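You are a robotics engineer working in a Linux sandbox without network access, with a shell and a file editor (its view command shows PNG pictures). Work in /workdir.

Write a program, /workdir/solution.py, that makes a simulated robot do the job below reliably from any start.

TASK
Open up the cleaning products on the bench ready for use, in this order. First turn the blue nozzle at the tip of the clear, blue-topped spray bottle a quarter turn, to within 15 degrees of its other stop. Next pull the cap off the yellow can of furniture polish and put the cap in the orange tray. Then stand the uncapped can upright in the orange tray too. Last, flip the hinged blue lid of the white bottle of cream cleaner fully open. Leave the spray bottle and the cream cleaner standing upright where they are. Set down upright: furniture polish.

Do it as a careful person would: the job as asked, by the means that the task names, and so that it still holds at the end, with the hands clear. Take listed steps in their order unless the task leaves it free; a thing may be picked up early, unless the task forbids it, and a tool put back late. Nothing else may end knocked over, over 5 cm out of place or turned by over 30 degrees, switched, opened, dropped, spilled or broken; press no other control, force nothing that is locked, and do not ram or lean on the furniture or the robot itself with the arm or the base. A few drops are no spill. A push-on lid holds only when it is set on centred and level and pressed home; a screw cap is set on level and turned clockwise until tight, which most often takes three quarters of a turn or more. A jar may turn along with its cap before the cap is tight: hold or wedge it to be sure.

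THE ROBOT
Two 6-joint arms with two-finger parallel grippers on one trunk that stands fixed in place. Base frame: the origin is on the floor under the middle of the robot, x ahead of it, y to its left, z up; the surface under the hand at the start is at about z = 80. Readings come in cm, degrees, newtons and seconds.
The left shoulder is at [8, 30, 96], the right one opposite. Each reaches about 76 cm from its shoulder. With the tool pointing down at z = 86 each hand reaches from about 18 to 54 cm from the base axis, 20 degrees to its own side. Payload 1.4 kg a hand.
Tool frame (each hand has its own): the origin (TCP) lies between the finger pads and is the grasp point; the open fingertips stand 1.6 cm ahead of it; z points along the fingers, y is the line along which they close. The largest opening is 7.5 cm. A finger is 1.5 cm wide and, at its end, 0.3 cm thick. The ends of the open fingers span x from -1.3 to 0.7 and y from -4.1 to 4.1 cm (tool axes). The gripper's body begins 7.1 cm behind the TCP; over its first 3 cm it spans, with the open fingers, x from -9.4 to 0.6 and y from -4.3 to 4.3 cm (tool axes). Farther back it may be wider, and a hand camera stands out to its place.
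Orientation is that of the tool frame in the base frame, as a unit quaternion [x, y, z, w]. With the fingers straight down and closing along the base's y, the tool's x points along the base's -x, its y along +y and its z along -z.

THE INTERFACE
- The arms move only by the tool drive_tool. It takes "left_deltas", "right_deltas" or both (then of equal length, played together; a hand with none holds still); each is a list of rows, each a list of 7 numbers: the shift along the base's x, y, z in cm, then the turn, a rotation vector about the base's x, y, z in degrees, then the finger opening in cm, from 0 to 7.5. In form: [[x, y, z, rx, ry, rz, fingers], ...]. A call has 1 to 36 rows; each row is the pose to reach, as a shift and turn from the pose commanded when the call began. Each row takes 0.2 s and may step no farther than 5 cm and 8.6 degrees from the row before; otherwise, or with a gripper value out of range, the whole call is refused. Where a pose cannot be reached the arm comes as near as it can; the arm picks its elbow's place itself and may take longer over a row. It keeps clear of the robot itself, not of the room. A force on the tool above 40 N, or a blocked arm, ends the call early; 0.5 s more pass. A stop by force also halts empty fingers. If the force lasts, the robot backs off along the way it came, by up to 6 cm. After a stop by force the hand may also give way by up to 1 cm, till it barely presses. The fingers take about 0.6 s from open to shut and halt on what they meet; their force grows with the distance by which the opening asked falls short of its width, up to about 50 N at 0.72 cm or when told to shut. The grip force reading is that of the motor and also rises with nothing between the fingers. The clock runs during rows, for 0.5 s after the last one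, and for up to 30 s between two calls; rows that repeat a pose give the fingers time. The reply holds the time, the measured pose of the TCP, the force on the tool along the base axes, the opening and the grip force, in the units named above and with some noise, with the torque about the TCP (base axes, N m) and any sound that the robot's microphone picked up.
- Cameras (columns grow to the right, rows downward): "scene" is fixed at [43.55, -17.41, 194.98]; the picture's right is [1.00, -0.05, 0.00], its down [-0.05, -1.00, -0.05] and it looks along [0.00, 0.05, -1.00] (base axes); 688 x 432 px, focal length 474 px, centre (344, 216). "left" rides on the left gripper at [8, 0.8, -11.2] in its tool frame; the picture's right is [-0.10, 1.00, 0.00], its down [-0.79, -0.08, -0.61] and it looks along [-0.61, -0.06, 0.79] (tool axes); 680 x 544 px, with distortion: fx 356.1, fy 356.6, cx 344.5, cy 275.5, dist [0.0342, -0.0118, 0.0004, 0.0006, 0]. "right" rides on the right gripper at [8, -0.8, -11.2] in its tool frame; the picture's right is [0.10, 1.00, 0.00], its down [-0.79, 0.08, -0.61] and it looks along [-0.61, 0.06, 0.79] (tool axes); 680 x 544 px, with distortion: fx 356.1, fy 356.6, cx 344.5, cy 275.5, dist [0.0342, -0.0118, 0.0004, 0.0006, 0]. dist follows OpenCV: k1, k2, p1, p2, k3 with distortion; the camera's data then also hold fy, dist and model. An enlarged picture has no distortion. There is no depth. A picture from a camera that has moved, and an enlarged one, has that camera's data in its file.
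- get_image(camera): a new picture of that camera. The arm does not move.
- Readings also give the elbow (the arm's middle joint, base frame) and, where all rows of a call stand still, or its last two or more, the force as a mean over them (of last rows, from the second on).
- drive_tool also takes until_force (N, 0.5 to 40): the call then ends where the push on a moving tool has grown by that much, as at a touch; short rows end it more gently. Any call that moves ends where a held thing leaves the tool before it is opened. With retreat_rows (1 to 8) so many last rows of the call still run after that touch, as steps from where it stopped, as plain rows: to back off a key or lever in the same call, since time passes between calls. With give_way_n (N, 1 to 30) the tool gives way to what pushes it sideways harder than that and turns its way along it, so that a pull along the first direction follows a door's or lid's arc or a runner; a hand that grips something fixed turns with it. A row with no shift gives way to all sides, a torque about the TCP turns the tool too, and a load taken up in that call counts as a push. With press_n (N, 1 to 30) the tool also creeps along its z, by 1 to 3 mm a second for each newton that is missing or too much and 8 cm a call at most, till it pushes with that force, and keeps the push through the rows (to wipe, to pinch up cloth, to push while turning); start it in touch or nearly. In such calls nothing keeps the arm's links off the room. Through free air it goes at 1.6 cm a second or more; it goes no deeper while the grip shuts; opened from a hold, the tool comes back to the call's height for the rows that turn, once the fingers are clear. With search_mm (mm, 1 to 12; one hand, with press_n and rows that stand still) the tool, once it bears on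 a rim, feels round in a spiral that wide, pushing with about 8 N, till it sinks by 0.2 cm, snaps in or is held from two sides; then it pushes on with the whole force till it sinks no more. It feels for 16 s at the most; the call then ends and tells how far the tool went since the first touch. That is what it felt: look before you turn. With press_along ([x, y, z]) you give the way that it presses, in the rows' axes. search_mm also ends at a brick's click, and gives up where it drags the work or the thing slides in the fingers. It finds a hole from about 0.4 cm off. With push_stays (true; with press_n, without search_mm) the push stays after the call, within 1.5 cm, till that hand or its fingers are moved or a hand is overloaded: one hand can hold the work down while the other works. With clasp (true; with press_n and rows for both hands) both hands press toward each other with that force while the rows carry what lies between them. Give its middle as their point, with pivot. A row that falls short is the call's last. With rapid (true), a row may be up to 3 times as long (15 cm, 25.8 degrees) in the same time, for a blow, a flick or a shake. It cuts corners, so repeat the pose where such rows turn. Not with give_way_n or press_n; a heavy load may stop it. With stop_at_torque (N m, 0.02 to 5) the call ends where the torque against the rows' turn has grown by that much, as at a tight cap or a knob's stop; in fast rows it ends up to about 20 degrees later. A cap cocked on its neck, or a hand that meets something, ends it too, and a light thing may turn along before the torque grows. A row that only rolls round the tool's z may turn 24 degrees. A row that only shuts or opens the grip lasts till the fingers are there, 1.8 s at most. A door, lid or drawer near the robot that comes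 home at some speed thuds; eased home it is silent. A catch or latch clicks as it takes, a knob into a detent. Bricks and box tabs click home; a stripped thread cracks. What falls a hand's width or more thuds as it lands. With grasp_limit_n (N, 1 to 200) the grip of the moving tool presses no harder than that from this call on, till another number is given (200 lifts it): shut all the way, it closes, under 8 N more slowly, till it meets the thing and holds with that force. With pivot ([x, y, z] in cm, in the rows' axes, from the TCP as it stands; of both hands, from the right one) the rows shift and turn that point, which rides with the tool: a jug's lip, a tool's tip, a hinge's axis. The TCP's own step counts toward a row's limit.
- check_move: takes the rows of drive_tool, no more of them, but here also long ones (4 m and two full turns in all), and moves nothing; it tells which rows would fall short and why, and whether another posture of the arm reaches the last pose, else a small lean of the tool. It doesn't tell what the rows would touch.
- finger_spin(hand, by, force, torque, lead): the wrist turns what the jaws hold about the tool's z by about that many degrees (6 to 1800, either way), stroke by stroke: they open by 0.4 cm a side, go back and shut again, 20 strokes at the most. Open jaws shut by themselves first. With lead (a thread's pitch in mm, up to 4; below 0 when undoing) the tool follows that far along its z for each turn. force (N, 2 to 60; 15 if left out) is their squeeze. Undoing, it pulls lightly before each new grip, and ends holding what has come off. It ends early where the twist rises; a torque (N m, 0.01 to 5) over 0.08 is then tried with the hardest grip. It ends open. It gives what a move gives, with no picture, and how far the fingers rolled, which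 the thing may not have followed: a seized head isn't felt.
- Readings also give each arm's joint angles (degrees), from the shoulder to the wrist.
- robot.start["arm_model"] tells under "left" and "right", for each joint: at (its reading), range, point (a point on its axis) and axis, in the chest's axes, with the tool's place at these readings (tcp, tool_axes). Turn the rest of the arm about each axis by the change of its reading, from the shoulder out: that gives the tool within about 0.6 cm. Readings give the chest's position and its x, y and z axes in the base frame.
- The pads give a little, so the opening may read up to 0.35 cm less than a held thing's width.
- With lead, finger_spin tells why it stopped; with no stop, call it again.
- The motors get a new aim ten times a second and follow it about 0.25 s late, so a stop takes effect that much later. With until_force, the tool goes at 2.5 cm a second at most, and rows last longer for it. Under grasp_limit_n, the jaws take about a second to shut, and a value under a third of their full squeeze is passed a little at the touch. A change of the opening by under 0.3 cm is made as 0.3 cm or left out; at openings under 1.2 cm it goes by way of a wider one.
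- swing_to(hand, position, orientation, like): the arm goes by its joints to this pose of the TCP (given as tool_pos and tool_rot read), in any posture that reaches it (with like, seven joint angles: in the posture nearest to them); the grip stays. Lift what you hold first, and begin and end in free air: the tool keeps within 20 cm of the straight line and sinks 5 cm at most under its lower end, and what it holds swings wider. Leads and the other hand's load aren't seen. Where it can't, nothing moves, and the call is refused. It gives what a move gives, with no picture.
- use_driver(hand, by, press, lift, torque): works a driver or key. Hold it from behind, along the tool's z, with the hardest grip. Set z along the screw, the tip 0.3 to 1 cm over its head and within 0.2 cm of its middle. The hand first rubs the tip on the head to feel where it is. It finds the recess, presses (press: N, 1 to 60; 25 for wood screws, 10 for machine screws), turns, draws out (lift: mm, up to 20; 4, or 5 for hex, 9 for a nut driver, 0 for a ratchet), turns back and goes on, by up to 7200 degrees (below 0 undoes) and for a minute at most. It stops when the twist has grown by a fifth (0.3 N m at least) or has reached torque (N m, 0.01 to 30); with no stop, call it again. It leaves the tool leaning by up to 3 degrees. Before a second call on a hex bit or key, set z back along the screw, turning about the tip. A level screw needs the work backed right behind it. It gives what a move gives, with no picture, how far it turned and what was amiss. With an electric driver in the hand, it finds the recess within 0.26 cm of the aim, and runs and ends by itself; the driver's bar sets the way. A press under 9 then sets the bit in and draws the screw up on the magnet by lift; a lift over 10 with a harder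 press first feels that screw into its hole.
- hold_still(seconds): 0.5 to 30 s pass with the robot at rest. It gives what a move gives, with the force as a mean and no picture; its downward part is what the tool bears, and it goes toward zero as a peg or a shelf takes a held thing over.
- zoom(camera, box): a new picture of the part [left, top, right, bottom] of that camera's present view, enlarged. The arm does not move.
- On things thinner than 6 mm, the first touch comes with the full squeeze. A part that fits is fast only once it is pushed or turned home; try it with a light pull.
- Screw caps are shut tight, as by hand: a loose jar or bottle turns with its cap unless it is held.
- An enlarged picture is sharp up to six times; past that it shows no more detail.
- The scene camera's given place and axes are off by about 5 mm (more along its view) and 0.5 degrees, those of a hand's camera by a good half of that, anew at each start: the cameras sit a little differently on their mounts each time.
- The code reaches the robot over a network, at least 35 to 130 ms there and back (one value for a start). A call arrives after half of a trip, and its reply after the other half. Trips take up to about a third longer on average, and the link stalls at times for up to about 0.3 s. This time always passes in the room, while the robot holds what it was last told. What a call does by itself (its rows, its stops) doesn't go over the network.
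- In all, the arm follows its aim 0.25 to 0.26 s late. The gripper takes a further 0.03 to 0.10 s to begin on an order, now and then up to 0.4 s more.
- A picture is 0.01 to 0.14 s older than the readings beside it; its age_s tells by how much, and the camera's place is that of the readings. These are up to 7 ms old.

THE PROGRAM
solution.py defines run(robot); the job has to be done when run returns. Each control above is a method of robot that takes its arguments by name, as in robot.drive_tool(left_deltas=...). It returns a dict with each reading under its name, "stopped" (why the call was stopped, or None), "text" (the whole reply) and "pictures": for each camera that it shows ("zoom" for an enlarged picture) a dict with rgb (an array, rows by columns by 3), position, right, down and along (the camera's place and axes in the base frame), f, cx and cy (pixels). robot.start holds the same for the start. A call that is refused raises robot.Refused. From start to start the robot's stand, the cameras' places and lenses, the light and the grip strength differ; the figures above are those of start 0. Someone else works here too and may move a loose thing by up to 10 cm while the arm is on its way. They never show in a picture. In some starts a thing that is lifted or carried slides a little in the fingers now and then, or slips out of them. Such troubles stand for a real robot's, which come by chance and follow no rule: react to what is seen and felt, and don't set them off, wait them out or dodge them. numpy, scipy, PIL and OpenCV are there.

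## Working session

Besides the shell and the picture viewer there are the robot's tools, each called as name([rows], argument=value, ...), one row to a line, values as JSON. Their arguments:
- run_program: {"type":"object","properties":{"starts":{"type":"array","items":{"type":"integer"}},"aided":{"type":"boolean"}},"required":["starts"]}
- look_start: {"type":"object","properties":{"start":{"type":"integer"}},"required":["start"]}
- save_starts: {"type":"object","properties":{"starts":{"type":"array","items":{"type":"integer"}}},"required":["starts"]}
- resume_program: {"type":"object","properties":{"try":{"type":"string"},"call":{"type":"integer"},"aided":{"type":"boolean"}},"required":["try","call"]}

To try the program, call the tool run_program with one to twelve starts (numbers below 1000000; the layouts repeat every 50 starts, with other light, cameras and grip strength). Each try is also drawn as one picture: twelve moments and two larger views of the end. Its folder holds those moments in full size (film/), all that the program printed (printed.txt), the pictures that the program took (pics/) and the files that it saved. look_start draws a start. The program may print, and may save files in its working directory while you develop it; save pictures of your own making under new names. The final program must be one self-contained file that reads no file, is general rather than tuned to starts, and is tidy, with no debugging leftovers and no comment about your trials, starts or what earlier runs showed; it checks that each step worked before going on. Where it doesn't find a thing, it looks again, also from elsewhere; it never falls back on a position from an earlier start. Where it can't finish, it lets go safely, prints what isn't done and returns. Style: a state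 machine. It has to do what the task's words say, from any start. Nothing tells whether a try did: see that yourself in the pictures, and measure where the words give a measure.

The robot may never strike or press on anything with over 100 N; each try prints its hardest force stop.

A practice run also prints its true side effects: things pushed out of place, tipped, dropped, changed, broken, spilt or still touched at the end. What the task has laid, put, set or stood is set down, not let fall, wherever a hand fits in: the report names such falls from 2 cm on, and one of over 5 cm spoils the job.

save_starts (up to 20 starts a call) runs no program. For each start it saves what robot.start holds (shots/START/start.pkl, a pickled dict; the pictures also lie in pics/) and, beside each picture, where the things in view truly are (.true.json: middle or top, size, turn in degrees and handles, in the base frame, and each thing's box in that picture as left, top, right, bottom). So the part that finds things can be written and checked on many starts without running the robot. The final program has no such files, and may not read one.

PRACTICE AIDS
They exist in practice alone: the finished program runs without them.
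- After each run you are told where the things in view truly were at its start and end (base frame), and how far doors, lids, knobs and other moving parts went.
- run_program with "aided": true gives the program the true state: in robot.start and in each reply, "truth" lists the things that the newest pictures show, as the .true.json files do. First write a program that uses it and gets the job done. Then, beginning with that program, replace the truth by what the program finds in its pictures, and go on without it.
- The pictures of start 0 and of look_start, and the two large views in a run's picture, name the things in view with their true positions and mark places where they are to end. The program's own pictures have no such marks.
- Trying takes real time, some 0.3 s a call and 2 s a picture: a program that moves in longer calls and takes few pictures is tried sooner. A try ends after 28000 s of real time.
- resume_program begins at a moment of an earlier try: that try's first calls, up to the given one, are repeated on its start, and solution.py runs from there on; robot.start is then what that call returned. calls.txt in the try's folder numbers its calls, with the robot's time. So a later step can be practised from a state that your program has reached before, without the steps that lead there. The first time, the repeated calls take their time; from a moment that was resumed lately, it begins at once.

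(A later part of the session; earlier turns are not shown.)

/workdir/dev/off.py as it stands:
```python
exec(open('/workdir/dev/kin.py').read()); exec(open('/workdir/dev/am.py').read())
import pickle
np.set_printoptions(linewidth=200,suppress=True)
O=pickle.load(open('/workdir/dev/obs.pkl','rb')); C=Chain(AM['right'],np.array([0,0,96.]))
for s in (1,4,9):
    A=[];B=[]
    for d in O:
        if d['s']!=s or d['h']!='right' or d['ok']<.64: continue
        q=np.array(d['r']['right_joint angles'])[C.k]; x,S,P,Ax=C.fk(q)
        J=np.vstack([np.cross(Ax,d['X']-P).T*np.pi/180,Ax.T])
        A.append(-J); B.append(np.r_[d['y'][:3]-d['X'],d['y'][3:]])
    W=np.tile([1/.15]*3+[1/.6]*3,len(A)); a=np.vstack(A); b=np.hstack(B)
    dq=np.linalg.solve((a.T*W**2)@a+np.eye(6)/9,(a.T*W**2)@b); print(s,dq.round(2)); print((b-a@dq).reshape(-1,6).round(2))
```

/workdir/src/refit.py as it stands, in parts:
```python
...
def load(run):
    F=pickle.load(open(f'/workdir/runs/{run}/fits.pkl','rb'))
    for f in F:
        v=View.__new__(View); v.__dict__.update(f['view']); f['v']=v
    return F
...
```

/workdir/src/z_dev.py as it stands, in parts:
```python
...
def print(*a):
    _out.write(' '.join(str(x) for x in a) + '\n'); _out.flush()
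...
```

```bash
cd /workdir/src; cat e_bench.py f_job.py
```

```text
# ---------------------------------------------------------------- finding things and ways among them

class Bench:
    """The things on the bench, how to find them and how to move the arms among them."""
    PARKED = {'left': ([28, 48, 108], tool(40, 25)), 'right': ([31, -42, 108], tool(-25, 25))}

    def __init__(self, rig):
        self.rig = rig
        self.spray = Thing('spray bottle', SPRAY, SPRAY_BULK, BENCH + 26.4, (1.5, 25), range(0, 360, 20))
        self.can = Thing('can', CAPPED_CAN, np.vstack([CAN_BULK, CAP_BULK]), BENCH + 19, (12, 130), [0])
        self.cream = Thing('cream cleaner', FLIP_TOP, CREAM_BULK, BENCH + 21, (6, 45), [0])
        self.tray = Thing('tray', TRAY, TRAY_BULK, BENCH + 5.3, (150, 900), range(-80, 90, 20))
        self.cap = Thing('cap', CAP, CAP_BULK, BENCH + 2.6, (12, 60), [0])
        self.things = [self.spray, self.can, self.cream, self.tray]
        self.bare = None

    def spot(self, thing):
        """The thing's state as the scene camera shows it, or None."""
        scene = self.rig.picture('scene')
        mask = scene.tint(thing.shape.colour)[1]
        level = np.array([50, 0, thing.height])
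        area = scene.scale(level) ** 2
        angle = 0 if thing.state is None else thing.state[6]
        options = []
        for patch in patches(mask, thing.patch[0] * area):
            middle = scene.at_height(patch.mean(0), thing.height)
            if len(patch) < thing.patch[1] * area and min(np.hypot(middle[0], middle[1] - y) for y in (-30, 30)) < 88:
                guesses = [np.r_[middle, 0, 0, yaw, angle] for yaw in thing.yaws]
                options.append(thing.shape.search(scene, mask, guesses, 5)[0])
        tried = []
        for _, guess in sorted(options, key=lambda option: -option[0]):
            guess[:3] = scene.at_height(scene.pixel(guess[:3]), thing.height)
            if len(tried) == 4 or any(np.linalg.norm(guess[:3] - other) < 1 for other in tried):
                continue
            tried.append(guess[:3])
            view = self.rig.picture('scene', scene.box(thing.shape.points(guess), 3))
            swings = (0, -7, 7) if len(thing.yaws) > 1 else (0,)
            state, quality, _ = thing.shape.fit(view, [guess + np.eye(7)[5] * swing for swing in swings], 3,
                                                [5, 5, 0.2, 0.2, 0.2, 10 if len(swings) > 1 else 0.01, 0.01])
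            if quality > thing.shape.enough:
                return state
        return None

    def map_tray(self):
        """Find the spots of bare floor in the tray, in its own frame, with the room around each."""
        grid = block(np.arange(-11.5, 11.6, 0.25), np.arange(-9.25, 9.3, 0.25), [-4.9]).reshape(93, 75, 3)
        scene = self.rig.picture('scene')
        pixels = scene.pixel(grid @ self.tray.axes.T + self.tray.place).astype(np.float32) - 0.5
        orange = cv2.remap(scene.tint('orange')[1].astype(np.float32), pixels[..., 0], pixels[..., 1],
                           cv2.INTER_LINEAR, borderValue=1)
        bare = cv2.morphologyEx((orange > 0.5).astype(np.uint8), cv2.MORPH_OPEN, np.ones((9, 9)))
        room = cv2.distanceTransform(np.pad(bare, 1), cv2.DIST_L2, 5)[1:-1, 1:-1] / 4
        self.bare = np.c_[grid[2::4, 1::4].reshape(-1, 3), room[2::4, 1::4].ravel()]

    def sight(self, arm, thing, again=False, loose=0.01):
        """Measure a thing with an arm's camera.

        With again, this arm has just seen it and it must not have moved since. loose is the doubt
        about its moving part's angle.
        """
        expected = thing.state * [1, 1, 1, 0, 0, 1, 1]
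        view = arm.look(thing.shape.points(expected), 1.5 if again else 3.5)
        sightline = thing.place - view.origin
        tries = [(0, 0)] if again else itertools.product((0, -0.08, 0.08), (0, -6, 6))
        guesses = [expected + np.r_[sightline * stretch, unit(sightline) * twist, 0] for stretch, twist in tries]
        spread = np.array([0.5, 0.5, 0.5, 1.2, 1.2, 2.5, loose] if again else [3, 3, 3, 4, 4, 4, loose])
        state, quality, covariance = thing.shape.fit(view, guesses, 2 if again else 4.5, spread)
        if quality < thing.shape.enough or np.linalg.norm(state[:3] - thing.place) > (1.5 if again else 5):
            raise Trouble(f'the {thing.name} is not where it was')
        if thing is not self.spray:
            state[5], covariance[5, 5] = expected[5], 90 ** 2
        thing.state = arm.calibrate(thing, state, covariance)

    def obstacles(self, arm, but=()):
        """Spheres of the things and of the other arm."""
        return np.vstack([thing.spheres() for thing in self.things if thing.state is not None and thing not in but]
                         + [other.spheres(other.joints()) for other in self.rig.arms if other is not arm and other not in but])

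    @staticmethod
    def clearance(spheres, obstacles):
        return min(gap(spheres, obstacles), (spheres[:, 2] - spheres[:, 3]).min() - BENCH)

    def travel(self, arm, goal, wanted=3.5):
        """Go to these joint angles by the shortest of some ways that keeps clear of everything."""
        start, obstacles = arm.joints(), self.obstacles(arm)

        def room(joints):
            return self.clearance(arm.spheres(joints), obstacles)

        def detours(joints):
            position, axes = arm.chain.pose(joints)
            inward = unit((arm.chain.points[1] - position) * [1, 1, 0])
            shifts = [UP * up - unit(axes[:, 2] * [1, 1, 0]) * back + inward * draw for up, back, draw in
                      ((6, 0, 0), (0, 6, 0), (7, 7, 0), (15, 4, 4), (4, 4, 12), (15, 4, 14), (25, 0, 15))]
            solved = [arm.solve(position + shift, axes, joints) for shift in shifts]
            return [joints] + [via for via, margin in solved if margin > 2]

        def length(route):
            return sum(np.abs(b - a).max() for a, b in zip(route, route[1:]))

        ends = room(start), room(goal)
        routes = [(start, a, b, goal) for a, b in itertools.product(detours(start), detours(goal))]
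        for distance in (wanted, 1.0):
            for route in sorted(routes, key=length):
                path = np.vstack([np.linspace(a, b, 1 + int(np.ceil(np.abs(b - a).max() / 3)))[1:]
                                  for a, b in zip(route, route[1:])])
                steps = np.arange(len(path))
                need = np.minimum(distance, np.minimum(ends[0] + 0.15 * steps, ends[1] + 0.15 * steps[::-1]) - 0.3)
                if all(room(joints) >= least for joints, least in zip(path, need)):
                    return self.rig.drive({arm: arm.lead(path)}) if len(path) else None
        raise Trouble(f'no clear way for the {arm.side} arm')

    def park(self, arm):
        self.travel(arm, arm.solve(*self.PARKED[arm.side])[0])


# ---------------------------------------------------------------- the job

class Job:
    def __init__(self, robot):
        self.rig = Rig(robot)
        self.bench = Bench(self.rig)
        self.left, self.right = self.rig.arms
        self.nozzle_angle = 0.0

    def rate(self, arm, poses, obstacles, opening):
        """How good a run of poses is: its least clearance in cm, or a third of its joint margin if less."""
        worst, joints = np.inf, None
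        for pose in poses:
            joints, margin = arm.solve(*pose, joints)
            if margin < 3:
                return -np.inf
            worst = min(worst, margin / 3, self.bench.clearance(arm.spheres(joints, opening), obstacles))
        return worst

    def prepare(self):
        for arm, side in ((self.left, 1), (self.right, -1)):
            arm.line(np.array([28.0, 33 * side, 102]), tool(0, 65), 3)
            self.bench.park(arm)
            arm.align_camera()

    def survey(self):
        for thing in self.bench.things:
            state = self.bench.spot(thing)
            if state is None:
                raise Trouble(f'the {thing.name} is not to be seen')
            thing.put(state)
        self.bench.map_tray()

    # ---- the nozzle

    def nozzle_grasp(self, pitch, skew, back):
        spray = self.bench.spray
        axes = turn([0, 0, spray.state[5] - 90]) @ turn([0, pitch, 0]) @ tool(skew, 0, -90)
        return spray.place + 0.45 * spray.axes[:, 0] - back * axes[:, 2], axes

    def watch_pose(self):
        """Where the left camera sees the nozzle from the front."""
        spray, obstacles = self.bench.spray, self.bench.obstacles(self.left)

        def pose(aside, distance, pan):
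            heading = spray.state[5] + aside
            axes = tool(heading + 180 + pan, 25)
            return spray.place + turn([0, 0, heading]) @ [distance, 0, 1] - axes @ [8, 0, -11.2], axes

        def merit(option):
            return min(4, self.rate(self.left, [pose(*option)], obstacles, WIDE_OPEN)) - abs(option[0] - 12) / 15 - abs(option[2]) / 30

        return pose(*max(itertools.product((-10, 0, 12, 20, 30, 40), (30, 26), (0, 15, 25)), key=merit))

    def read_nozzle(self):
        """Measure how far the nozzle has turned; its square shows that to within a quarter turn."""
        spray = self.bench.spray
        self.bench.sight(self.left, spray)
        view = self.left.look(spray.place[None], 1.5)
        score = view.tint('blue')[0]
        guesses = [np.r_[spray.state[:6], angle] for angle in range(0, 90, 15)]
        state, quality, _ = max((NOZZLE_ALONE.refine(view, score, guess, guess, [0.2, 0.2, 0.2, 0.1, 0.1, 0.5, 20])
                                 for guess in guesses), key=lambda fit: fit[1])
        if quality < NOZZLE_ALONE.enough:
            raise Trouble('the nozzle is not to be made out')
        self.nozzle_angle += (state[6] - self.nozzle_angle + 20) % 90 - 20
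        spray.state[6] = self.nozzle_angle
        print('nozzle', self.nozzle_angle, quality)

    def plan_stroke(self, wanted):
        """The hand's skew and its first and last pitch for turning the nozzle by up to so many degrees."""
        obstacles = self.bench.obstacles(self.right, but=[self.bench.spray])
        pitches, options = np.arange(-18, 52, 4), []
        for skew in (15, 22, 8):
            rates = [self.rate(self.right, [self.nozzle_grasp(pitch, skew, back) for back in (0.5, 8)], obstacles, 3)
                     for pitch in pitches]
            for low, high in itertools.combinations(range(len(pitches)), 2):
                stroke, worst = min(wanted, pitches[high] - pitches[low]), min(rates[low:high + 1])
                if worst > 1.2:
                    merit = stroke / 6 + min(worst, 4) - abs(skew - 15) / 20 - abs(pitches[high] - stroke / 2 - 18) / 40
                    options.append((merit, skew, pitches[high], pitches[high] - stroke))
        if not options:
            raise Trouble('there is no room to grip the nozzle')
        return max(options)[1:]

    def turn_nozzle(self):
        bench, arm, spray = self.bench, self.right, self.bench.spray
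        bench.travel(self.left, self.left.solve(*self.watch_pose())[0])
        self.read_nozzle()
        for stroke in range(6):
            if self.nozzle_angle > 81:
                return
            rest = 87 - self.nozzle_angle
            skew, first, last = self.plan_stroke(rest if rest < 52 else 46)
            print('stroke', skew, first, last)
            if stroke == 0:
                arm.grip(3.0, rows=1)
                bench.travel(arm, arm.solve(*self.nozzle_grasp(last, skew, 12))[0])
            bench.sight(arm, spray)
            for back in (8, 3.8):
                arm.settle(*self.nozzle_grasp(first, skew, back), within=0.3)
                bench.sight(arm, spray, again=True)
            arm.settle(*self.nozzle_grasp(first, skew, 0.5), step=1)
            if not 0.9 < arm.grip(0, grasp_limit_n=20) < 1.9:
                raise Trouble('the fingers missed the nozzle')
            for part in np.array_split(np.linspace(first, last, 16)[1:], 3):
                arm.follow([self.nozzle_grasp(pitch, skew, 0.5) for pitch in part])
            arm.grip(3.0, rows=5)
            arm.line(*self.nozzle_grasp(last, skew, 9), step=1)
            spray.put(spray.state + np.eye(7)[6] * (first - last), doubt=1.5)
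            self.read_nozzle()
            tr()
        raise Trouble('the nozzle does not turn')

    # ---- the can

    def can_grasp(self, yaw, pitch, height, back):
        axes = tool(yaw, pitch)
        return self.bench.can.place + height * UP - back * axes[:, 2], axes

    def plan_pull(self):
        """Yaws for a level hand on the can's body and for a steep one on its cap that leave both room."""
        bench = self.bench
        obstacles = bench.obstacles(self.right, but=[bench.can, self.left])
        holds = {yaw: self.rate(self.right, [self.can_grasp(yaw, 3, -7.2, back) for back in (0, 5, 10)], obstacles, WIDE_OPEN)
                 for yaw in range(10, 100, 10)}
        pulls = {yaw: self.rate(self.left, [self.can_grasp(yaw, 45, 1, back) for back in (-4, 0, 10)], obstacles, WIDE_OPEN)
                 for yaw in range(-90, 0, 10)}
        print(holds, pulls)
        return 55, -55

    def take(self, arm, thing, grasp, force):
        """Come up to a thing, looking again on the way, and grip it."""
        self.bench.sight(arm, thing)
        for back in (9, 5):
            arm.settle(*grasp(back), within=0.3)
            self.bench.sight(arm, thing, again=True)
        arm.settle(*grasp(0.2), step=1, within=0.2)
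        if not 5.0 < arm.grip(0, grasp_limit_n=force) < 6.2:
            raise Trouble(f'the fingers missed the {thing.name}')

    def pull_cap(self):
        bench, can, holder, puller = self.bench, self.bench.can, self.right, self.left
        hold_yaw, pull_yaw = self.plan_pull()
        for arm in self.rig.arms:
            arm.grip(WIDE_OPEN, rows=1)
        bench.travel(puller, puller.solve(*self.can_grasp(pull_yaw, 45, 1, 13))[0])
        bench.sight(puller, can)
        bench.travel(holder, holder.solve(*self.can_grasp(hold_yaw, 3, -4, 13))[0])
        self.take(holder, can, lambda back: self.can_grasp(hold_yaw, 3, -7.8, back), 200)
        self.can_hold = holder.pose()[0] - can.place
        can.put(can.state, doubt=0.6)
        self.take(puller, can, lambda back: self.can_grasp(pull_yaw, 45, 1, back), 30)
        self.cap_hold = puller.pose()[0] - can.place
        starts = {arm: (arm.motors(), arm.flex(UP), arm.pose()) for arm in self.rig.arms}
        for force in np.arange(3, 15.0):
            self.rig.drive({arm: [starts[arm][0] + starts[arm][1] * share] * 2
                            for arm, share in ((puller, force), (holder, -min(force - 1, 6)))})
            rise = [arm.pose()[0][2] - starts[arm][2][0][2] for arm in self.rig.arms]
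            print(force, (puller.pose()[0] - starts[puller][2][0]).round(2), (holder.pose()[0] - starts[holder][2][0]).round(2), puller.reading('contact_force'), puller.reading('gripper_width'))
            if rise[0] - rise[1] > 1.2:
                break
        else:
            raise Trouble('the cap does not come off')
        tr()
        puller.line(starts[puller][2][0] + 6 * UP, starts[puller][2][1])
        holder.exert(-0.5 * UP, 3)
        can.shape, can.bulk = OPEN_CAN, CAN_BULK
        tr()

    def set_in_tray(self, arm, thing, bottom, spots):
        """Carry what the arm holds into the tray; bottom is its underside's middle from the TCP."""
        bench = self.bench
        position, axes = arm.pose()
        heading = bearing(axes[:, 2])
        arm.load = moved(thing.bulk, axes.T @ (bottom + (thing.height - BENCH) * UP), axes.T)
        obstacles = bench.obstacles(arm, but=[thing])
        load, arm.load = arm.load, np.empty((0, 4))

        def pose(spot, swing, lift=0.0, back=0.0):
            change = turn([0, 0, swing])
            return spot + lift * UP - change @ bottom - back * change @ axes[:, 2], change @ axes

        def merit(option):
            spot, swing = option
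            return min(2.5, self.rate(arm, [pose(spot, swing), pose(spot, swing, 4), pose(spot, swing, 7.5)], obstacles, WIDE_OPEN) + 1) - abs(swing) / 100

        options = [(spot, swing) for spot in spots for swing in range(-45, 61, 15)]
        spot, swing = max(options, key=merit)
        print('set', thing.name, spot, heading + swing, merit((spot, swing)))
        arm.load = load
        lift = BENCH + 7.5 - (position + bottom)[2]
        if lift > 0:
            arm.settle(position + lift * UP, axes, within=0.5, step=1)
            print('lead', (arm.command - arm.motors()).round(2), arm.flex(UP).round(2)); tr()
        bench.travel(arm, arm.solve(*pose(spot, swing, 7.1), arm.joints())[0], wanted=1.5)
        arm.settle(*pose(spot, swing, 7.1), within=0.4); tr()
        arm.line(*pose(spot, swing, 1.0), step=1)
        for _ in range(12):
            height = arm.pose()[0][2]
            arm.line(*pose(spot, swing, height + bottom[2] - spot[2] - 0.6), step=0.3)
            print('down', (arm.pose()[0] + bottom)[2].round(2), arm.reading('contact_force'))
            if height - arm.pose()[0][2] < 0.2:
                break
        arm.exert(-0.5 * UP, 3); tr()
        arm.grip(WIDE_OPEN, rows=5)
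        arm.load = np.empty((0, 4))
        thing.height += spot[2] - BENCH
        thing.put(np.r_[spot, 0, 0, 0, 0], doubt=1)
        position, axes = arm.pose()
        arm.line(position + 7 * UP - 2 * axes[:, 2], step=1); tr()

    def tray_spots(self, low, high):
        tray = self.bench.tray
        spots = [s for s in self.bench.bare if s[3] > CAN_RADIUS + 1.2 and low < s[1] < high]
        return [tray.place + tray.axes @ spot[:3] for spot in spots]

    def stow_cap(self):
        bench = self.bench
        self.set_in_tray(self.left, bench.cap, -self.cap_hold - 2.6 * UP, self.tray_spots(3.5, 4.5))
        bench.things.append(bench.cap)
        bench.park(self.left)

    def stow_can(self):
        bench = self.bench
        self.right.exert(2.5 * UP, 3)
        self.set_in_tray(self.right, bench.can, -self.can_hold - 19 * UP, self.tray_spots(-5.5, -3.5))
        position, axes = self.right.pose()
        self.right.line(position - 8 * axes[:, 2])
        bench.park(self.right)
```

```bash
cd /workdir/src; cat z_dev.py x3.py; cat off.py refit.py; ls ../dev; ls ..
```

```text
# dev only
import pickle, builtins
np.set_printoptions(suppress=True, linewidth=200)
DEV = dict(log=[], truth={}, fits=[])
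_out = open('out.txt', 'w')
def print(*a):
    _out.write(' '.join(str(x) for x in a) + '\n'); _out.flush()
def _note(r):
    for t in r.get('truth', []): DEV['truth'][t['name']] = t
def tr(fresh=True):
    rig = DEV['rig']
    if 'truth' not in rig.robot.start: return
    if fresh: rig.picture('scene')
    T = DEV['truth']
    print('   T', *[f"{s}={T[n].get('centre')}/{T[n].get('now', T[n].get('tilt'))}" for s, n in (('noz', 'blue nozzle'), ('trig', 'blue trigger'), ('spr', 'blue-topped spray bottle'), ('can', 'furniture polish can'), ('cap', 'lid'), ('flip', 'cream cleaner flip lid'), ('cream', 'cream cleaner')) if n in T and s in DEV.get('show', s)])
def watch(arm, thing):
    arm.look(thing.place[None], 5); tr(False)
_pic = Rig.picture
def picture(self, camera, box=None):
    DEV['rig'] = self
    v = _pic(self, camera, box); _note(self.readings); DEV['n'] = DEV.get('n', 0) + 1; v.camera = camera; v.n = DEV['n']
    return v
Rig.picture = picture
_fit = Shape.fit
def fit(self, view, guesses, radius, spread):
    out = _fit(self, view, guesses, radius, spread)
    name = [k for k, v in globals().items() if v is self][0]
    k = len(DEV['fits'])
    DEV['fits'].append(dict(name=name, view=dict(view.__dict__), guesses=guesses, radius=radius, spread=spread, out=out, truth=dict(DEV['truth'])))
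    print(f'  fit{k}', name, view.camera, 'q %.2f' % out[1], out[0].round(2), 'd', (out[0] - guesses[0]).round(2))
    im = view.rgb.copy(); a, b, t, n = self.contour(view, out[0]); P = self.points(out[0])
    for u in view.pixel(P[a] + t * (P[b] - P[a])): cv2.circle(im, (int(u[0] * 16 - 8), int(u[1] * 16 - 8)), 16, (0, 255, 0), -1, cv2.LINE_AA, 4)
    cv2.imwrite(f'fit{k:02d}.jpg', im[..., ::-1])
    return out
Shape.fit = fit
_cal = Arm.calibrate
def calibrate(self, thing, state, covariance):
    o = _cal(self, thing, state, covariance); print('     cal', self.offset.round(1), self.shift.round(1), '->', o.round(2)); return o
Arm.calibrate = calibrate
_settle = Arm.settle
def settle(self, position, axes, *a, **k):
    n = DEV.get('calls', 0); _settle(self, position, axes, *a, **k); print('  settle', DEV['calls'] - n, (self.pose()[0] - position).round(2))
Arm.settle = settle
_drive = Rig.drive
def drive(self, commands, **o):
    DEV['calls'] = DEV.get('calls', 0) + 1; DEV['rig'] = self
    try: _drive(self, commands, **o)
    finally:
        t = self.readings['text']
        for w in ('sound', 'heard', 'click', 'thud', 'short'):
            if w in t: print('  SAID', [l for l in t.split('\n') if w in l]); break
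Rig.drive = drive
def save():
    pickle.dump(DEV['fits'], open('fits.pkl', 'wb'))
_run = run
def run(robot):
    try: _run(robot)
    except Exception:
        import traceback; print(traceback.format_exc())
    save()
def run(robot):
    j = Job(robot); DEV['rig'] = j.rig
    j.prepare(); j.survey(); DEV['show'] = 'noz trig spr'
    j.turn_nozzle(); DEV['show'] = 'can cap'
    j.bench.park(j.right); j.bench.park(j.left); j.survey()
    j.pull_cap(); j.stow_cap(); j.stow_can(); tr()
import pickle,sys
for f in ('a_geo','b_vis','c_things','d_arm','e_bench'): exec(open(f'/workdir/src/{f}.py').read())
np.set_printoptions(suppress=True, linewidth=200)
class Fake:
    def __init__(s,n=0): s.start=pickle.load(open(f'/workdir/shots/{n}/start.pkl','rb'))
def world(dx,dy,n=0):
    rig=Rig(Fake(n)); b=Bench(rig)
    for t,(x,y,yaw) in zip(b.things,((60,-9.6,90),(47,1,0),(57,-39,0),(53,20,0))): t.put(np.array([x+dx,y+dy,0,0,0,yaw,0.]))
    return rig,b
exec(open('/workdir/src/off.py').read())
import os
def load(run):
    F=pickle.load(open(f'/workdir/runs/{run}/fits.pkl','rb'))
    for f in F:
        v=View.__new__(View); v.__dict__.update(f['view']); f['v']=v
    return F
def overlay(shape,view,state,name):
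    im = view.rgb.copy(); a, b, t, n = shape.contour(view, state); P = shape.points(state)
    for u in view.pixel(P[a] + t * (P[b] - P[a])): cv2.circle(im, (int(u[0] * 16 - 8), int(u[1] * 16 - 8)), 14, (0, 255, 0), -1, cv2.LINE_AA, 4)
    cv2.imwrite(name, im[..., ::-1])
if __name__=='__main__':
    F=load(sys.argv[1])
    for j,k in enumerate(map(int,sys.argv[2:])):
        f=F[k]; sh=globals()[f['name']]; o=sh.fit(f['v'],f['guesses'],f['radius'],f['spread'])
        print(k,f['name'],'q %.2f -> %.2f'%(f['out'][1],o[1]),f['out'][0].round(2),o[0].round(2), None if o[2] is None else np.sqrt(np.diag(o[2])).round(2)); overlay(sh,f['v'],o[0],f'/workdir/pics/r{j}.png')
am.py
bundle.py
core.py
dims.py
e1.py
e2.py
e3.py
e4.py
e5.py
e6.py
e7.py
fit.py
fric.py
kin.py
last.sh
loc.py
mk.sh
obs.pkl
off.py
ov.py
reach.py
reach2.py
sheet.py
tips.py
vis.py
__pycache__
dev
mont.py
pics
runs
shots
solution.py
src
start0
tab.py
```

```bash
cd /workdir; ls runs; ls runs/$(ls runs | tail -1); cat shots/0/pics/*scene*.true.json | head -150; cat dev/last.sh
```

```text
002_start1
004_start3
005_start0
006_start0
007_start0
007_start1
007_start2
007_start9
008_start0
009_start0
010_start0
011_start0
012_start0
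013_start0
014_start1
014_start4
014_start9
016_start0
017_start0
018_start0
019_start0
020_start0
calls.txt
film
film.png
fit00.jpg
fit01.jpg
fit02.jpg
fit03.jpg
fit04.jpg
fit05.jpg
fit06.jpg
fit07.jpg
fit08.jpg
fit09.jpg
fit10.jpg
fit11.jpg
fit12.jpg
fit13.jpg
fit14.jpg
fit15.jpg
fit16.jpg
fit17.jpg
fit18.jpg
fit19.jpg
fit20.jpg
fit21.jpg
fit22.jpg
fit23.jpg
fit24.jpg
fit25.jpg
fits.pkl
out.txt
pics
printed.txt
solution.py
{"time_s": 0.0, "things": [{"name": "blue nozzle", "centre": [60.0, -9.6, 106.4], "handles": [[60.0, -9.5, 106.4]], "moves": "turns", "axis": [0.0, -1.0, 0.0], "pivot": [60.0, -10.0, 106.4], "now": 0.0, "shut_open": [0.0, 90.0], "box": [424, 186, 433, 197]}, {"name": "furniture polish can", "centre": [47.0, 1.0, 89.7], "size": [5.7, 5.7, 19.5], "yaw": -90.0, "tilt": 0, "foot_top_z": [80.0, 99.5], "box": [341, 153, 366, 173]}, {"name": "tray", "top": [53.0, 20.0, 80.4], "size": [23.0, 18.6], "yaw": 0.0}, {"name": "cream cleaner flip lid", "centre": [57.0, -39.0, 101.0], "handles": [[54.8, -39.0, 100.7]], "moves": "turns", "axis": [0.0, 1.0, 0.0], "pivot": [59.0, -39.0, 100.7], "now": -0.0, "shut_open": [0.0, 150.0], "box": [404, 335, 427, 357]}, {"name": "plastic tray", "centre": [53.0, 20.0, 82.6], "size": [27.0, 22.6, 5.3], "yaw": 0.0, "tilt": 0, "foot_top_z": [80.0, 85.3], "box": [315, 27, 434, 127]}, {"name": "cream cleaner", "centre": [57.0, -39.0, 90.3], "size": [8.0, 4.6, 20.5], "yaw": -90.0, "tilt": 0, "foot_top_z": [80.0, 100.5], "box": [393, 309, 423, 358]}, {"name": "checked cloth", "centre": [58.4, 21.0, 80.7], "corners": [[64.6, 27.7, 80.9], [53.4, 28.7, 80.5], [52.5, 14.9, 81.4], [63.6, 13.6, 80.8]], "top_z": 81.7, "own_corners": [[64.6, 27.7, 80.9], [64.2, 28.0, 81.0], [64.4, 26.2, 81.3], [63.9, 26.1, 81.3]], "lies_open": 0.26, "box": [370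, 47, 419, 106]}, {"name": "blue-topped spray bottle", "centre": [60.0, -15.0, 90.7], "size": [7.9, 7.9, 21.4], "yaw": -90.0, "tilt": 0, "foot_top_z": [80.0, 101.4], "box": [395, 205, 427, 242]}, {"name": "spray head", "centre": [60.0, -14.8, 94.1], "size": [8.5, 3.4, 26.3], "yaw": -90.0, "tilt": 0, "foot_top_z": [81.0, 107.2], "box": [412, 196, 435, 242]}, {"name": "lid", "centre": [47.0, 1.0, 99.0], "size": [5.7, 5.7, 5.2], "yaw": -90.0, "tilt": 0, "foot_top_z": [96.4, 101.6], "box": [341, 130, 369, 162]}, {"name": "blue trigger", "centre": [60.0, -9.5, 102.8], "handles": [[60.0, -8.0, 101.6]], "moves": "turns", "axis": [-1.0, 0.0, 0.0], "pivot": [60.0, -11.4, 105.6], "now": -0.0, "shut_open": [0.0, 30.0], "box": [419, 175, 427, 200]}, {"name": "top drawer", "centre": [64.0, 37.0, 68.6], "handles": [[39.2, 37.0, 69.9]], "moves": "slides", "axis": [-1.0, 0.0, 0.0], "now": 0.0, "shut_open": [0.0, 47.5]}, {"name": "second drawer", "centre": [64.0, 37.0, 56.4], "handles": [[39.2, 37.0, 57.7]], "moves": "slides", "axis": [-1.0, 0.0, 0.0], "now": 0.0, "shut_open": [0.0, 47.5]}, {"name": "sponge", "centre": [84.0, -31.0, 81.6], "corners": [[87.9, -34.8, 80.3], [86.0, -26.0, 80.3], [80.1, -27.2, 80.3], [82.0, -36.0, 82.9]], "top_z": 83.2, "box": [496, 265, 536, 311]}]}#!/bin/sh
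ls -d /workdir/runs/*_start* | sort -V | tail -${1:-1}
```

View /workdir/start0/pics/000_scene.png

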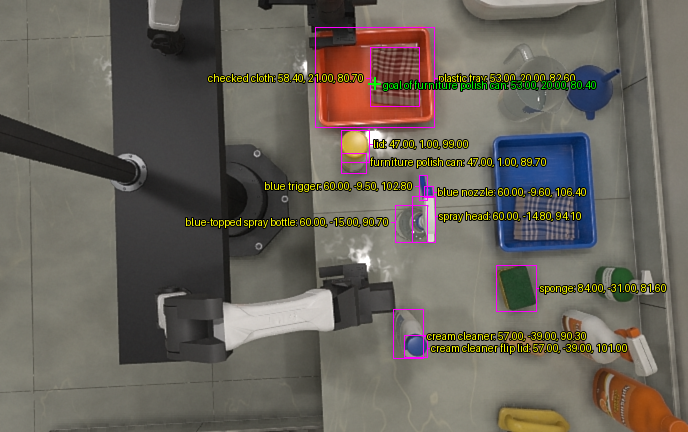

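```bash
cd /workdir; python3 - <<'E'
import json,glob,collections
rows=collections.Counter()
for n in range(50):
    T={}
    for f in glob.glob(f'shots/{n}/pics/*.true.json'):
        for t in json.load(open(f))['things']: T[t['name']]=t
    s=T['blue-topped spray bottle']['centre']
    def rel(name):
        if name not in T: return None
        t=T[name]; c=t['centre']; return (round(c[0]-s[0],1),round(c[1]-s[1],1),t.get('yaw'))
    rows[(tuple(s[:2]),rel('furniture polish can'),rel('cream cleaner'),rel('plastic tray'),rel('checked cloth'),rel('blue nozzle'))]+=1
for k,v in rows.items(): print(v,k)
E
cat dev/e6.py dev/e7.py | head -150
```

```text
6 ((60.0, -15.0), (-13.0, 16.0, -90.0), (-3.0, -24.0, -90.0), (-7.0, 35.0, 0.0), (-1.6, 36.0, None), (0.0, 5.4, None))
7 ((65.0, -15.0), (-13.0, 16.0, -90.0), (-3.0, -24.0, -90.0), (-7.0, 35.0, 0.0), (-1.6, 36.0, None), (0.0, 5.4, None))
7 ((55.0, -10.0), (-13.0, 16.0, -90.0), (-3.0, -24.0, -90.0), (-7.0, 35.0, 0.0), (-1.6, 36.0, None), (0.0, 5.4, None))
11 ((65.0, -10.0), (-13.0, 16.0, -90.0), (-3.0, -24.0, -90.0), (-7.0, 35.0, 0.0), (-1.6, 36.0, None), (0.0, 5.4, None))
12 ((60.0, -10.0), (-13.0, 16.0, -90.0), (-3.0, -24.0, -90.0), (-7.0, 35.0, 0.0), (-1.6, 36.0, None), (0.0, 5.4, None))
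5 ((55.0, -5.0), (-13.0, 16.0, -90.0), (-3.0, -24.0, -90.0), (-7.0, 35.0, 0.0), (-1.6, 36.0, None), (0.0, 5.4, None))
2 ((65.0, -5.0), (-13.0, 16.0, -90.0), (-3.0, -24.0, -90.0), (-7.0, 35.0, 0.0), (-1.6, 36.0, None), (0.0, 5.4, None))
def run(robot):
    g = Rig(robot); park(g)
    noz = g.T('blue nozzle'); h = 'right'
    F = rotv([0, 0, 90])
    Rl = tool(-50, 0, 90)
    g.jgo('left', [42, 28, 112], tool(-20, 10, 60))
    c = Rl @ np.array([8, 0, -11.2])
    Rl = tool(-62, 0, -90); c = Rl @ np.array([8, 0, -11.2])
    Rl = tool(-65, 25, 0); c = Rl @ np.array([8, 0, -11.2])
    g.jgo('left', noz + [-10, 30, 1] - c, Rl); g.show('left')
    def watch():
        g.pic('left', tag='watch'); g.look('left', noz, 4, 'watch'); t = tr(g); print('    ', t['blue nozzle'], t['blue trigger'], t['blue-topped spray bottle'])
    R0 = tool(15, 0, -90)
    g.jgo(h, [40, -25, 110], tool(15, 10, -45))
    g.go(h, noz - R0[:, 2] * 8, R0, grip=3); g.show(h)
    X, S = locate(g, h, 'noz', noz, F)
    g.go(h, X - R0[:, 2] * 4, R0); g.show(h)
    X, S = locate(g, h, 'noz', X, F)
    for p in (20, 35):
        R = rotv([0, p, 0]) @ R0
        g.go(h, X - R[:, 2] * 4, R); g.show(h)
        locate(g, h, 'noz', X, F)
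    for k in range(2):
        R = rotv([0, 35, 0]) @ R0
        A = X + [0, .35, 0]
        g.go(h, A - R[:, 2] * 4, R, grip=3)
        Y, S = locate(g, h, 'noz', X, F) or (X, S)
        B = Y + [0, .35, 0]
        off = lambda R: -R[:, 2] * .5
        g.go(h, B + off(R), R, v=1); fine(g, h, B + off(R), R); g.show(h); watch()
        bias = g.cmd[h][0] - B - off(R)
        g.go(h, grip=0, hold=3, grasp_limit_n=25); g.show(h); watch()
        for p in (20, 5, -8):
            R = rotv([0, p, 0]) @ R0; t = (35 - p) / 35
            g.go(h, B + (A - B) * t + off(R) + bias, R, w=3); g.show(h); watch()
        g.go(h, grip=2.4, hold=3); g.show(h); watch()
        g.go(h, g.cmd[h][0] - R[:, 2] * 4, v=1); watch()
    g.save()
def wide(g, h, X, half, tag):
    p, R = g.pose(h); P = dict(g.robot.start['pictures'][h])
    p0 = np.array(g.robot.start[h + '_tool_pos']); R0 = Rot.from_quat(g.robot.start[h + '_tool_rot']).as_matrix()
    for k in ('right', 'down', 'along'): P[k] = R @ R0.T @ P[k]
    P['position'] = p + R @ R0.T @ (P['position'] - p0)
    v = View(P); u = v.px(X); r = half * v.f[0] / v.depth(X)
    g.pic(h, zoombox(u - r, u + r, v.rgb.shape, 1), tag); g.log[-1]['shift'] = g.shift[h]
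def run(robot):
    g = Rig(robot); park(g)
    noz = g.T('blue nozzle'); h = 'right'; mid = noz + [0, -1, -3.5]
    g.look('scene', mid, 9, 'spray')
    g.jgo('left', [42, 28, 112], tool(-20, 10, 0))
    Rl = tool(-65, 25, 0); c = Rl @ np.array([8, 0, -11.2])
    g.jgo('left', noz + [-10, 30, 1] - c, Rl)
    wide(g, 'left', mid, 8, 'spray'); wide(g, 'left', noz, 4, 'spray')
    R0 = tool(15, 0, -90)
    g.jgo(h, [40, -25, 112], tool(15, 25, 0))
    R = tool(5, 25); g.jgo(h, mid - R @ unit([-.42, 0, .9]) * 22 - R @ [8, 0, -11.2], R); wide(g, h, mid, 8, 'spray')
    g.jgo(h, [42, -20, 110], tool(15, 10, -45))
    for p, d in ((0, 12), (0, 8), (0, 5), (-8, 5), (18, 5), (32, 5), (32, 9)):
        R = rotv([0, p, 0]) @ R0; t = noz + [0, 0, 1] - R[:, 2] * d
        g.go(h, t, R, grip=4); fine(g, h, t, R, n=2)
        wide(g, h, mid, 9, 'spray')
    g.save()
```

```bash
cd /workdir; grep -v "^     cal\|settle [123] " runs/020_start0/out.txt | cut -c1-170; cat runs/020_start0/calls.txt | tail -5
```

```text
  fit0 SPRAY scene q 0.22 [ 54.17 -34.62 106.4   -0.     0.   117.03  -0.  ] d [ 0.04  0.22  0.   -0.    0.   -2.97 -0.  ]
  fit1 SPRAY scene q 0.91 [ 59.79  -9.52 106.4   -0.02   0.    89.97  -0.  ] d [ -0.02  -1.1    0.    -0.02   0.   -10.03  -0.  ]
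  fit2 CAPPED_CAN scene q 0.60 [46.65  1.23 99.   -0.01  0.04 -0.    0.  ] d [ 0.06 -0.22  0.   -0.01  0.04 -0.    0.  ]
  fit3 FLIP_TOP scene q 0.95 [ 56.72 -39.18 100.99  -0.     0.    -0.    -0.  ] d [-0.02  0.12 -0.01 -0.    0.   -0.   -0.  ]
  fit4 TRAY scene q 0.95 [52.6  20.12 85.69  0.07 -0.03 -0.17  0.  ] d [ 0.02 -0.05  0.39  0.07 -0.03 -0.17  0.  ]
  fit5 SPRAY left q 0.94 [ 60.36  -9.8  105.78  -0.36   2.17  89.64  -0.  ] d [ 0.56 -0.28 -0.62 -0.36  2.17 -0.33 -0.  ]
nozzle 0.015469912564608279 0.8948370338884676
stroke 22 50 6
  fit6 SPRAY right q 0.73 [ 61.03  -9.51 104.75   0.93   2.93  90.85   0.02] d [ 1.16  0.04 -1.67  0.93  2.93  1.51 -0.  ]
  settle 5 [-0.08 -0.07  0.19]
  fit7 SPRAY right q 0.96 [ 59.32  -9.8  106.79   0.46   0.86  90.6    0.02] d [-0.57 -0.28  0.38  0.46  0.86 -0.13  0.  ]
  fit8 SPRAY right q 0.97 [ 59.85  -9.59 106.54   0.2    0.29  90.59   0.02] d [-0.02 -0.06  0.1   0.2   0.29  0.09 -0.  ]
  settle 4 [0.08 0.06 0.04]
  fit9 SPRAY left q 0.91 [ 59.84  -9.46 106.42   0.03   0.14  89.24  44.02] d [-0.02  0.09  0.02  0.03  0.14 -1.28 -0.  ]
nozzle 43.05764097667142 0.7551106717392285
   T noz=[60.0, -9.5, 106.4]/43.5 trig=[60.0, -9.5, 102.8]/-0.0 spr=[60.0, -14.9, 90.7]/0
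stroke 22 50 6.057640976671422
  fit10 SPRAY right q 0.81 [ 59.79  -9.42 106.48   0.25  -0.15  90.1   43.06] d [-0.06  0.04  0.07  0.25 -0.15  0.87 -0.  ]
  fit11 SPRAY right q 0.97 [ 59.92  -9.52 106.24   0.02   0.29  90.2   43.06] d [ 0.13 -0.09 -0.2   0.02  0.29  0.08 -0.  ]
  fit12 SPRAY right q 0.95 [ 59.8   -9.3  106.46   0.04   0.27  90.54  43.06] d [-0.09  0.22  0.14  0.04  0.27  0.34 -0.  ]
  settle 4 [0.09 0.03 0.05]
  fit13 SPRAY left q 0.90 [ 59.44  -9.42 106.41  -0.01   0.02  92.12  87.  ] d [-0.37 -0.1   0.01 -0.01  0.02  1.5  -0.  ]
nozzle 86.28720060130844 0.8838497742911282
   T noz=[59.6, -9.5, 106.4]/86.7 trig=[59.6, -9.4, 102.8]/-0.0 spr=[59.8, -14.9, 90.7]/0
  fit14 SPRAY scene q 0.22 [ 54.16 -34.62 106.4   -0.     0.   117.09  86.29] d [ 0.04  0.21  0.   -0.    0.   -2.91 -0.  ]
  fit15 SPRAY scene q 0.91 [ 59.35  -9.37 106.4   -0.02   0.01  92.77  86.29] d [-0.11 -0.55  0.   -0.02  0.01 -7.23 -0.  ]
  fit16 CAPPED_CAN scene q 0.59 [46.65  1.23 99.   -0.01  0.04 -0.    0.  ] d [ 0.06 -0.22  0.   -0.01  0.04 -0.    0.  ]
  fit17 FLIP_TOP scene q 0.95 [ 56.72 -39.18 100.99  -0.     0.    -0.    -0.  ] d [-0.02  0.13 -0.01 -0.    0.   -0.   -0.  ]
  fit18 TRAY scene q 0.95 [52.6  20.12 85.69  0.07 -0.02 -0.16  0.  ] d [ 0.03 -0.05  0.39  0.07 -0.02 -0.16  0.  ]
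{10: np.float64(1.839195920115415), 20: np.float64(1.8394292040864997), 30: np.float64(1.8395690739848618), 40: np.float64(1.8396079184102945), 50: np.float64(1.839472385
  fit19 CAPPED_CAN left q 0.84 [46.93  1.1  98.62 -0.62 -0.21 -0.09  0.  ] d [ 0.28 -0.13 -0.38 -0.62 -0.21 -0.09  0.  ]
  fit20 CAPPED_CAN right q 0.67 [46.4   1.52 99.12  0.15  0.08  0.22  0.  ] d [-0.43  0.36  0.34  0.15  0.08  0.    0.  ]
  fit21 CAPPED_CAN right q 0.59 [46.6   1.23 99.21  0.16  0.27  0.19  0.  ] d [ 0.06 -0.19  0.1   0.16  0.27  0.05  0.  ]
  fit22 CAPPED_CAN right q 0.57 [46.61  1.13 99.25  0.22  0.08  0.14  0.  ] d [ 0.01 -0.14  0.07  0.22  0.08  0.02  0.  ]
  fit23 CAPPED_CAN left q 0.86 [46.56  1.38 98.85 -0.18 -0.19 -0.09  0.  ] d [-0.05  0.21 -0.15 -0.18 -0.19 -0.15  0.  ]
  fit24 CAPPED_CAN left q 0.81 [46.68  1.31 98.97 -0.07 -0.12  0.06  0.  ] d [ 0.1  -0.04  0.07 -0.07 -0.12  0.    0.  ]
  fit25 CAPPED_CAN left q 0.79 [46.75  1.32 99.2  -0.26 -0.07  0.02  0.  ] d [ 0.08  0.01  0.24 -0.26 -0.07 -0.09  0.  ]
3.0 [0.11 0.09 0.08] [-0.07  0.05 -0.06] [-4.0, 2.8, -4.8] 5.53
4.0 [0.15 0.15 0.09] [-0.05  0.01 -0.1 ] [-1.2, -0.4, -4.3] 5.53
5.0 [0.1  0.05 0.12] [-0.04 -0.02 -0.12] [-3.0, 1.1, -5.8] 5.53
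6.0 [0.07 0.   0.13] [-0.08  0.01 -0.16] [-2.1, 1.5, -7.9] 5.53
7.0 [0.12 0.05 0.17] [-0.1   0.   -0.19] [5.1, -2.6, -5.3] 5.53
8.0 [0.11 0.   0.17] [-0.1  -0.01 -0.19] [-1.3, 0.9, -8.4] 5.53
9.0 [ 0.09 -0.04  0.23] [-0.1   0.   -0.19] [-1.0, 1.9, -10.2] 5.53
10.0 [0.17 0.04 0.28] [-0.1  -0.01 -0.18] [6.3, -3.8, -4.6] 5.53
11.0 [ 0.16 -0.01  0.27] [-0.09  0.   -0.18] [-3.7, 1.2, -12.2] 5.53
  SAID ['heard: pop']
12.0 [ 2.52 -1.73  7.37] [-0.06 -0.04 -0.2 ] [-0.1, 0.6, -2.2] 5.53
   T can=[46.9, 1.0, 89.8]/0 cap=[49.5, -0.9, 106.3]/14
   T can=[46.9, 1.0, 89.8]/0 cap=[46.6, 0.9, 105.6]/4
set cap [47.6138498  24.13889198 80.4       ] -70.34683471511316 2.35
   T can=[46.9, 1.1, 89.8]/0 cap=[47.6, 24.0, 89.8]/4
down 80.88 [0.8, -0.8, 1.6]
down 80.76 [0.1, 0.5, 4.5]
   T can=[46.9, 1.1, 89.8]/0 cap=[47.9, 24.0, 83.2]/5
   T can=[46.9, 1.1, 89.8]/0 cap=[48.0, 23.9, 83.0]/0
set can [45.58817423 15.14463612 80.4       ] 55.35864269785554 2.5
lead [-0.1  -1.81 -1.49 -3.64 -0.25 -0.05] [ 0.   -0.35 -0.29 -1.26 -0.02  0.  ]
   T can=[46.9, 1.0, 96.9]/0 cap=[48.0, 23.9, 83.0]/0
   T can=[46.0, 15.1, 96.7]/1 cap=[48.0, 23.9, 83.0]/0
down 81.0 [-0.9, -1.1, 0.3]
down 80.98 [-0.5, 1.1, -0.7]
   T can=[45.9, 15.1, 90.2]/1 cap=[48.0, 23.9, 83.0]/0
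   T can=[46.0, 15.2, 90.1]/0 cap=[48.0, 23.9, 83.0]/0
   T can=[46.0, 15.2, 90.1]/0 cap=[48.0, 23.9, 83.0]/0
139 168.3 s drive_tool
140 168.4 s get_image
141 169.8 s drive_tool
142 175.8 s drive_tool
143 175.8 s get_image
```

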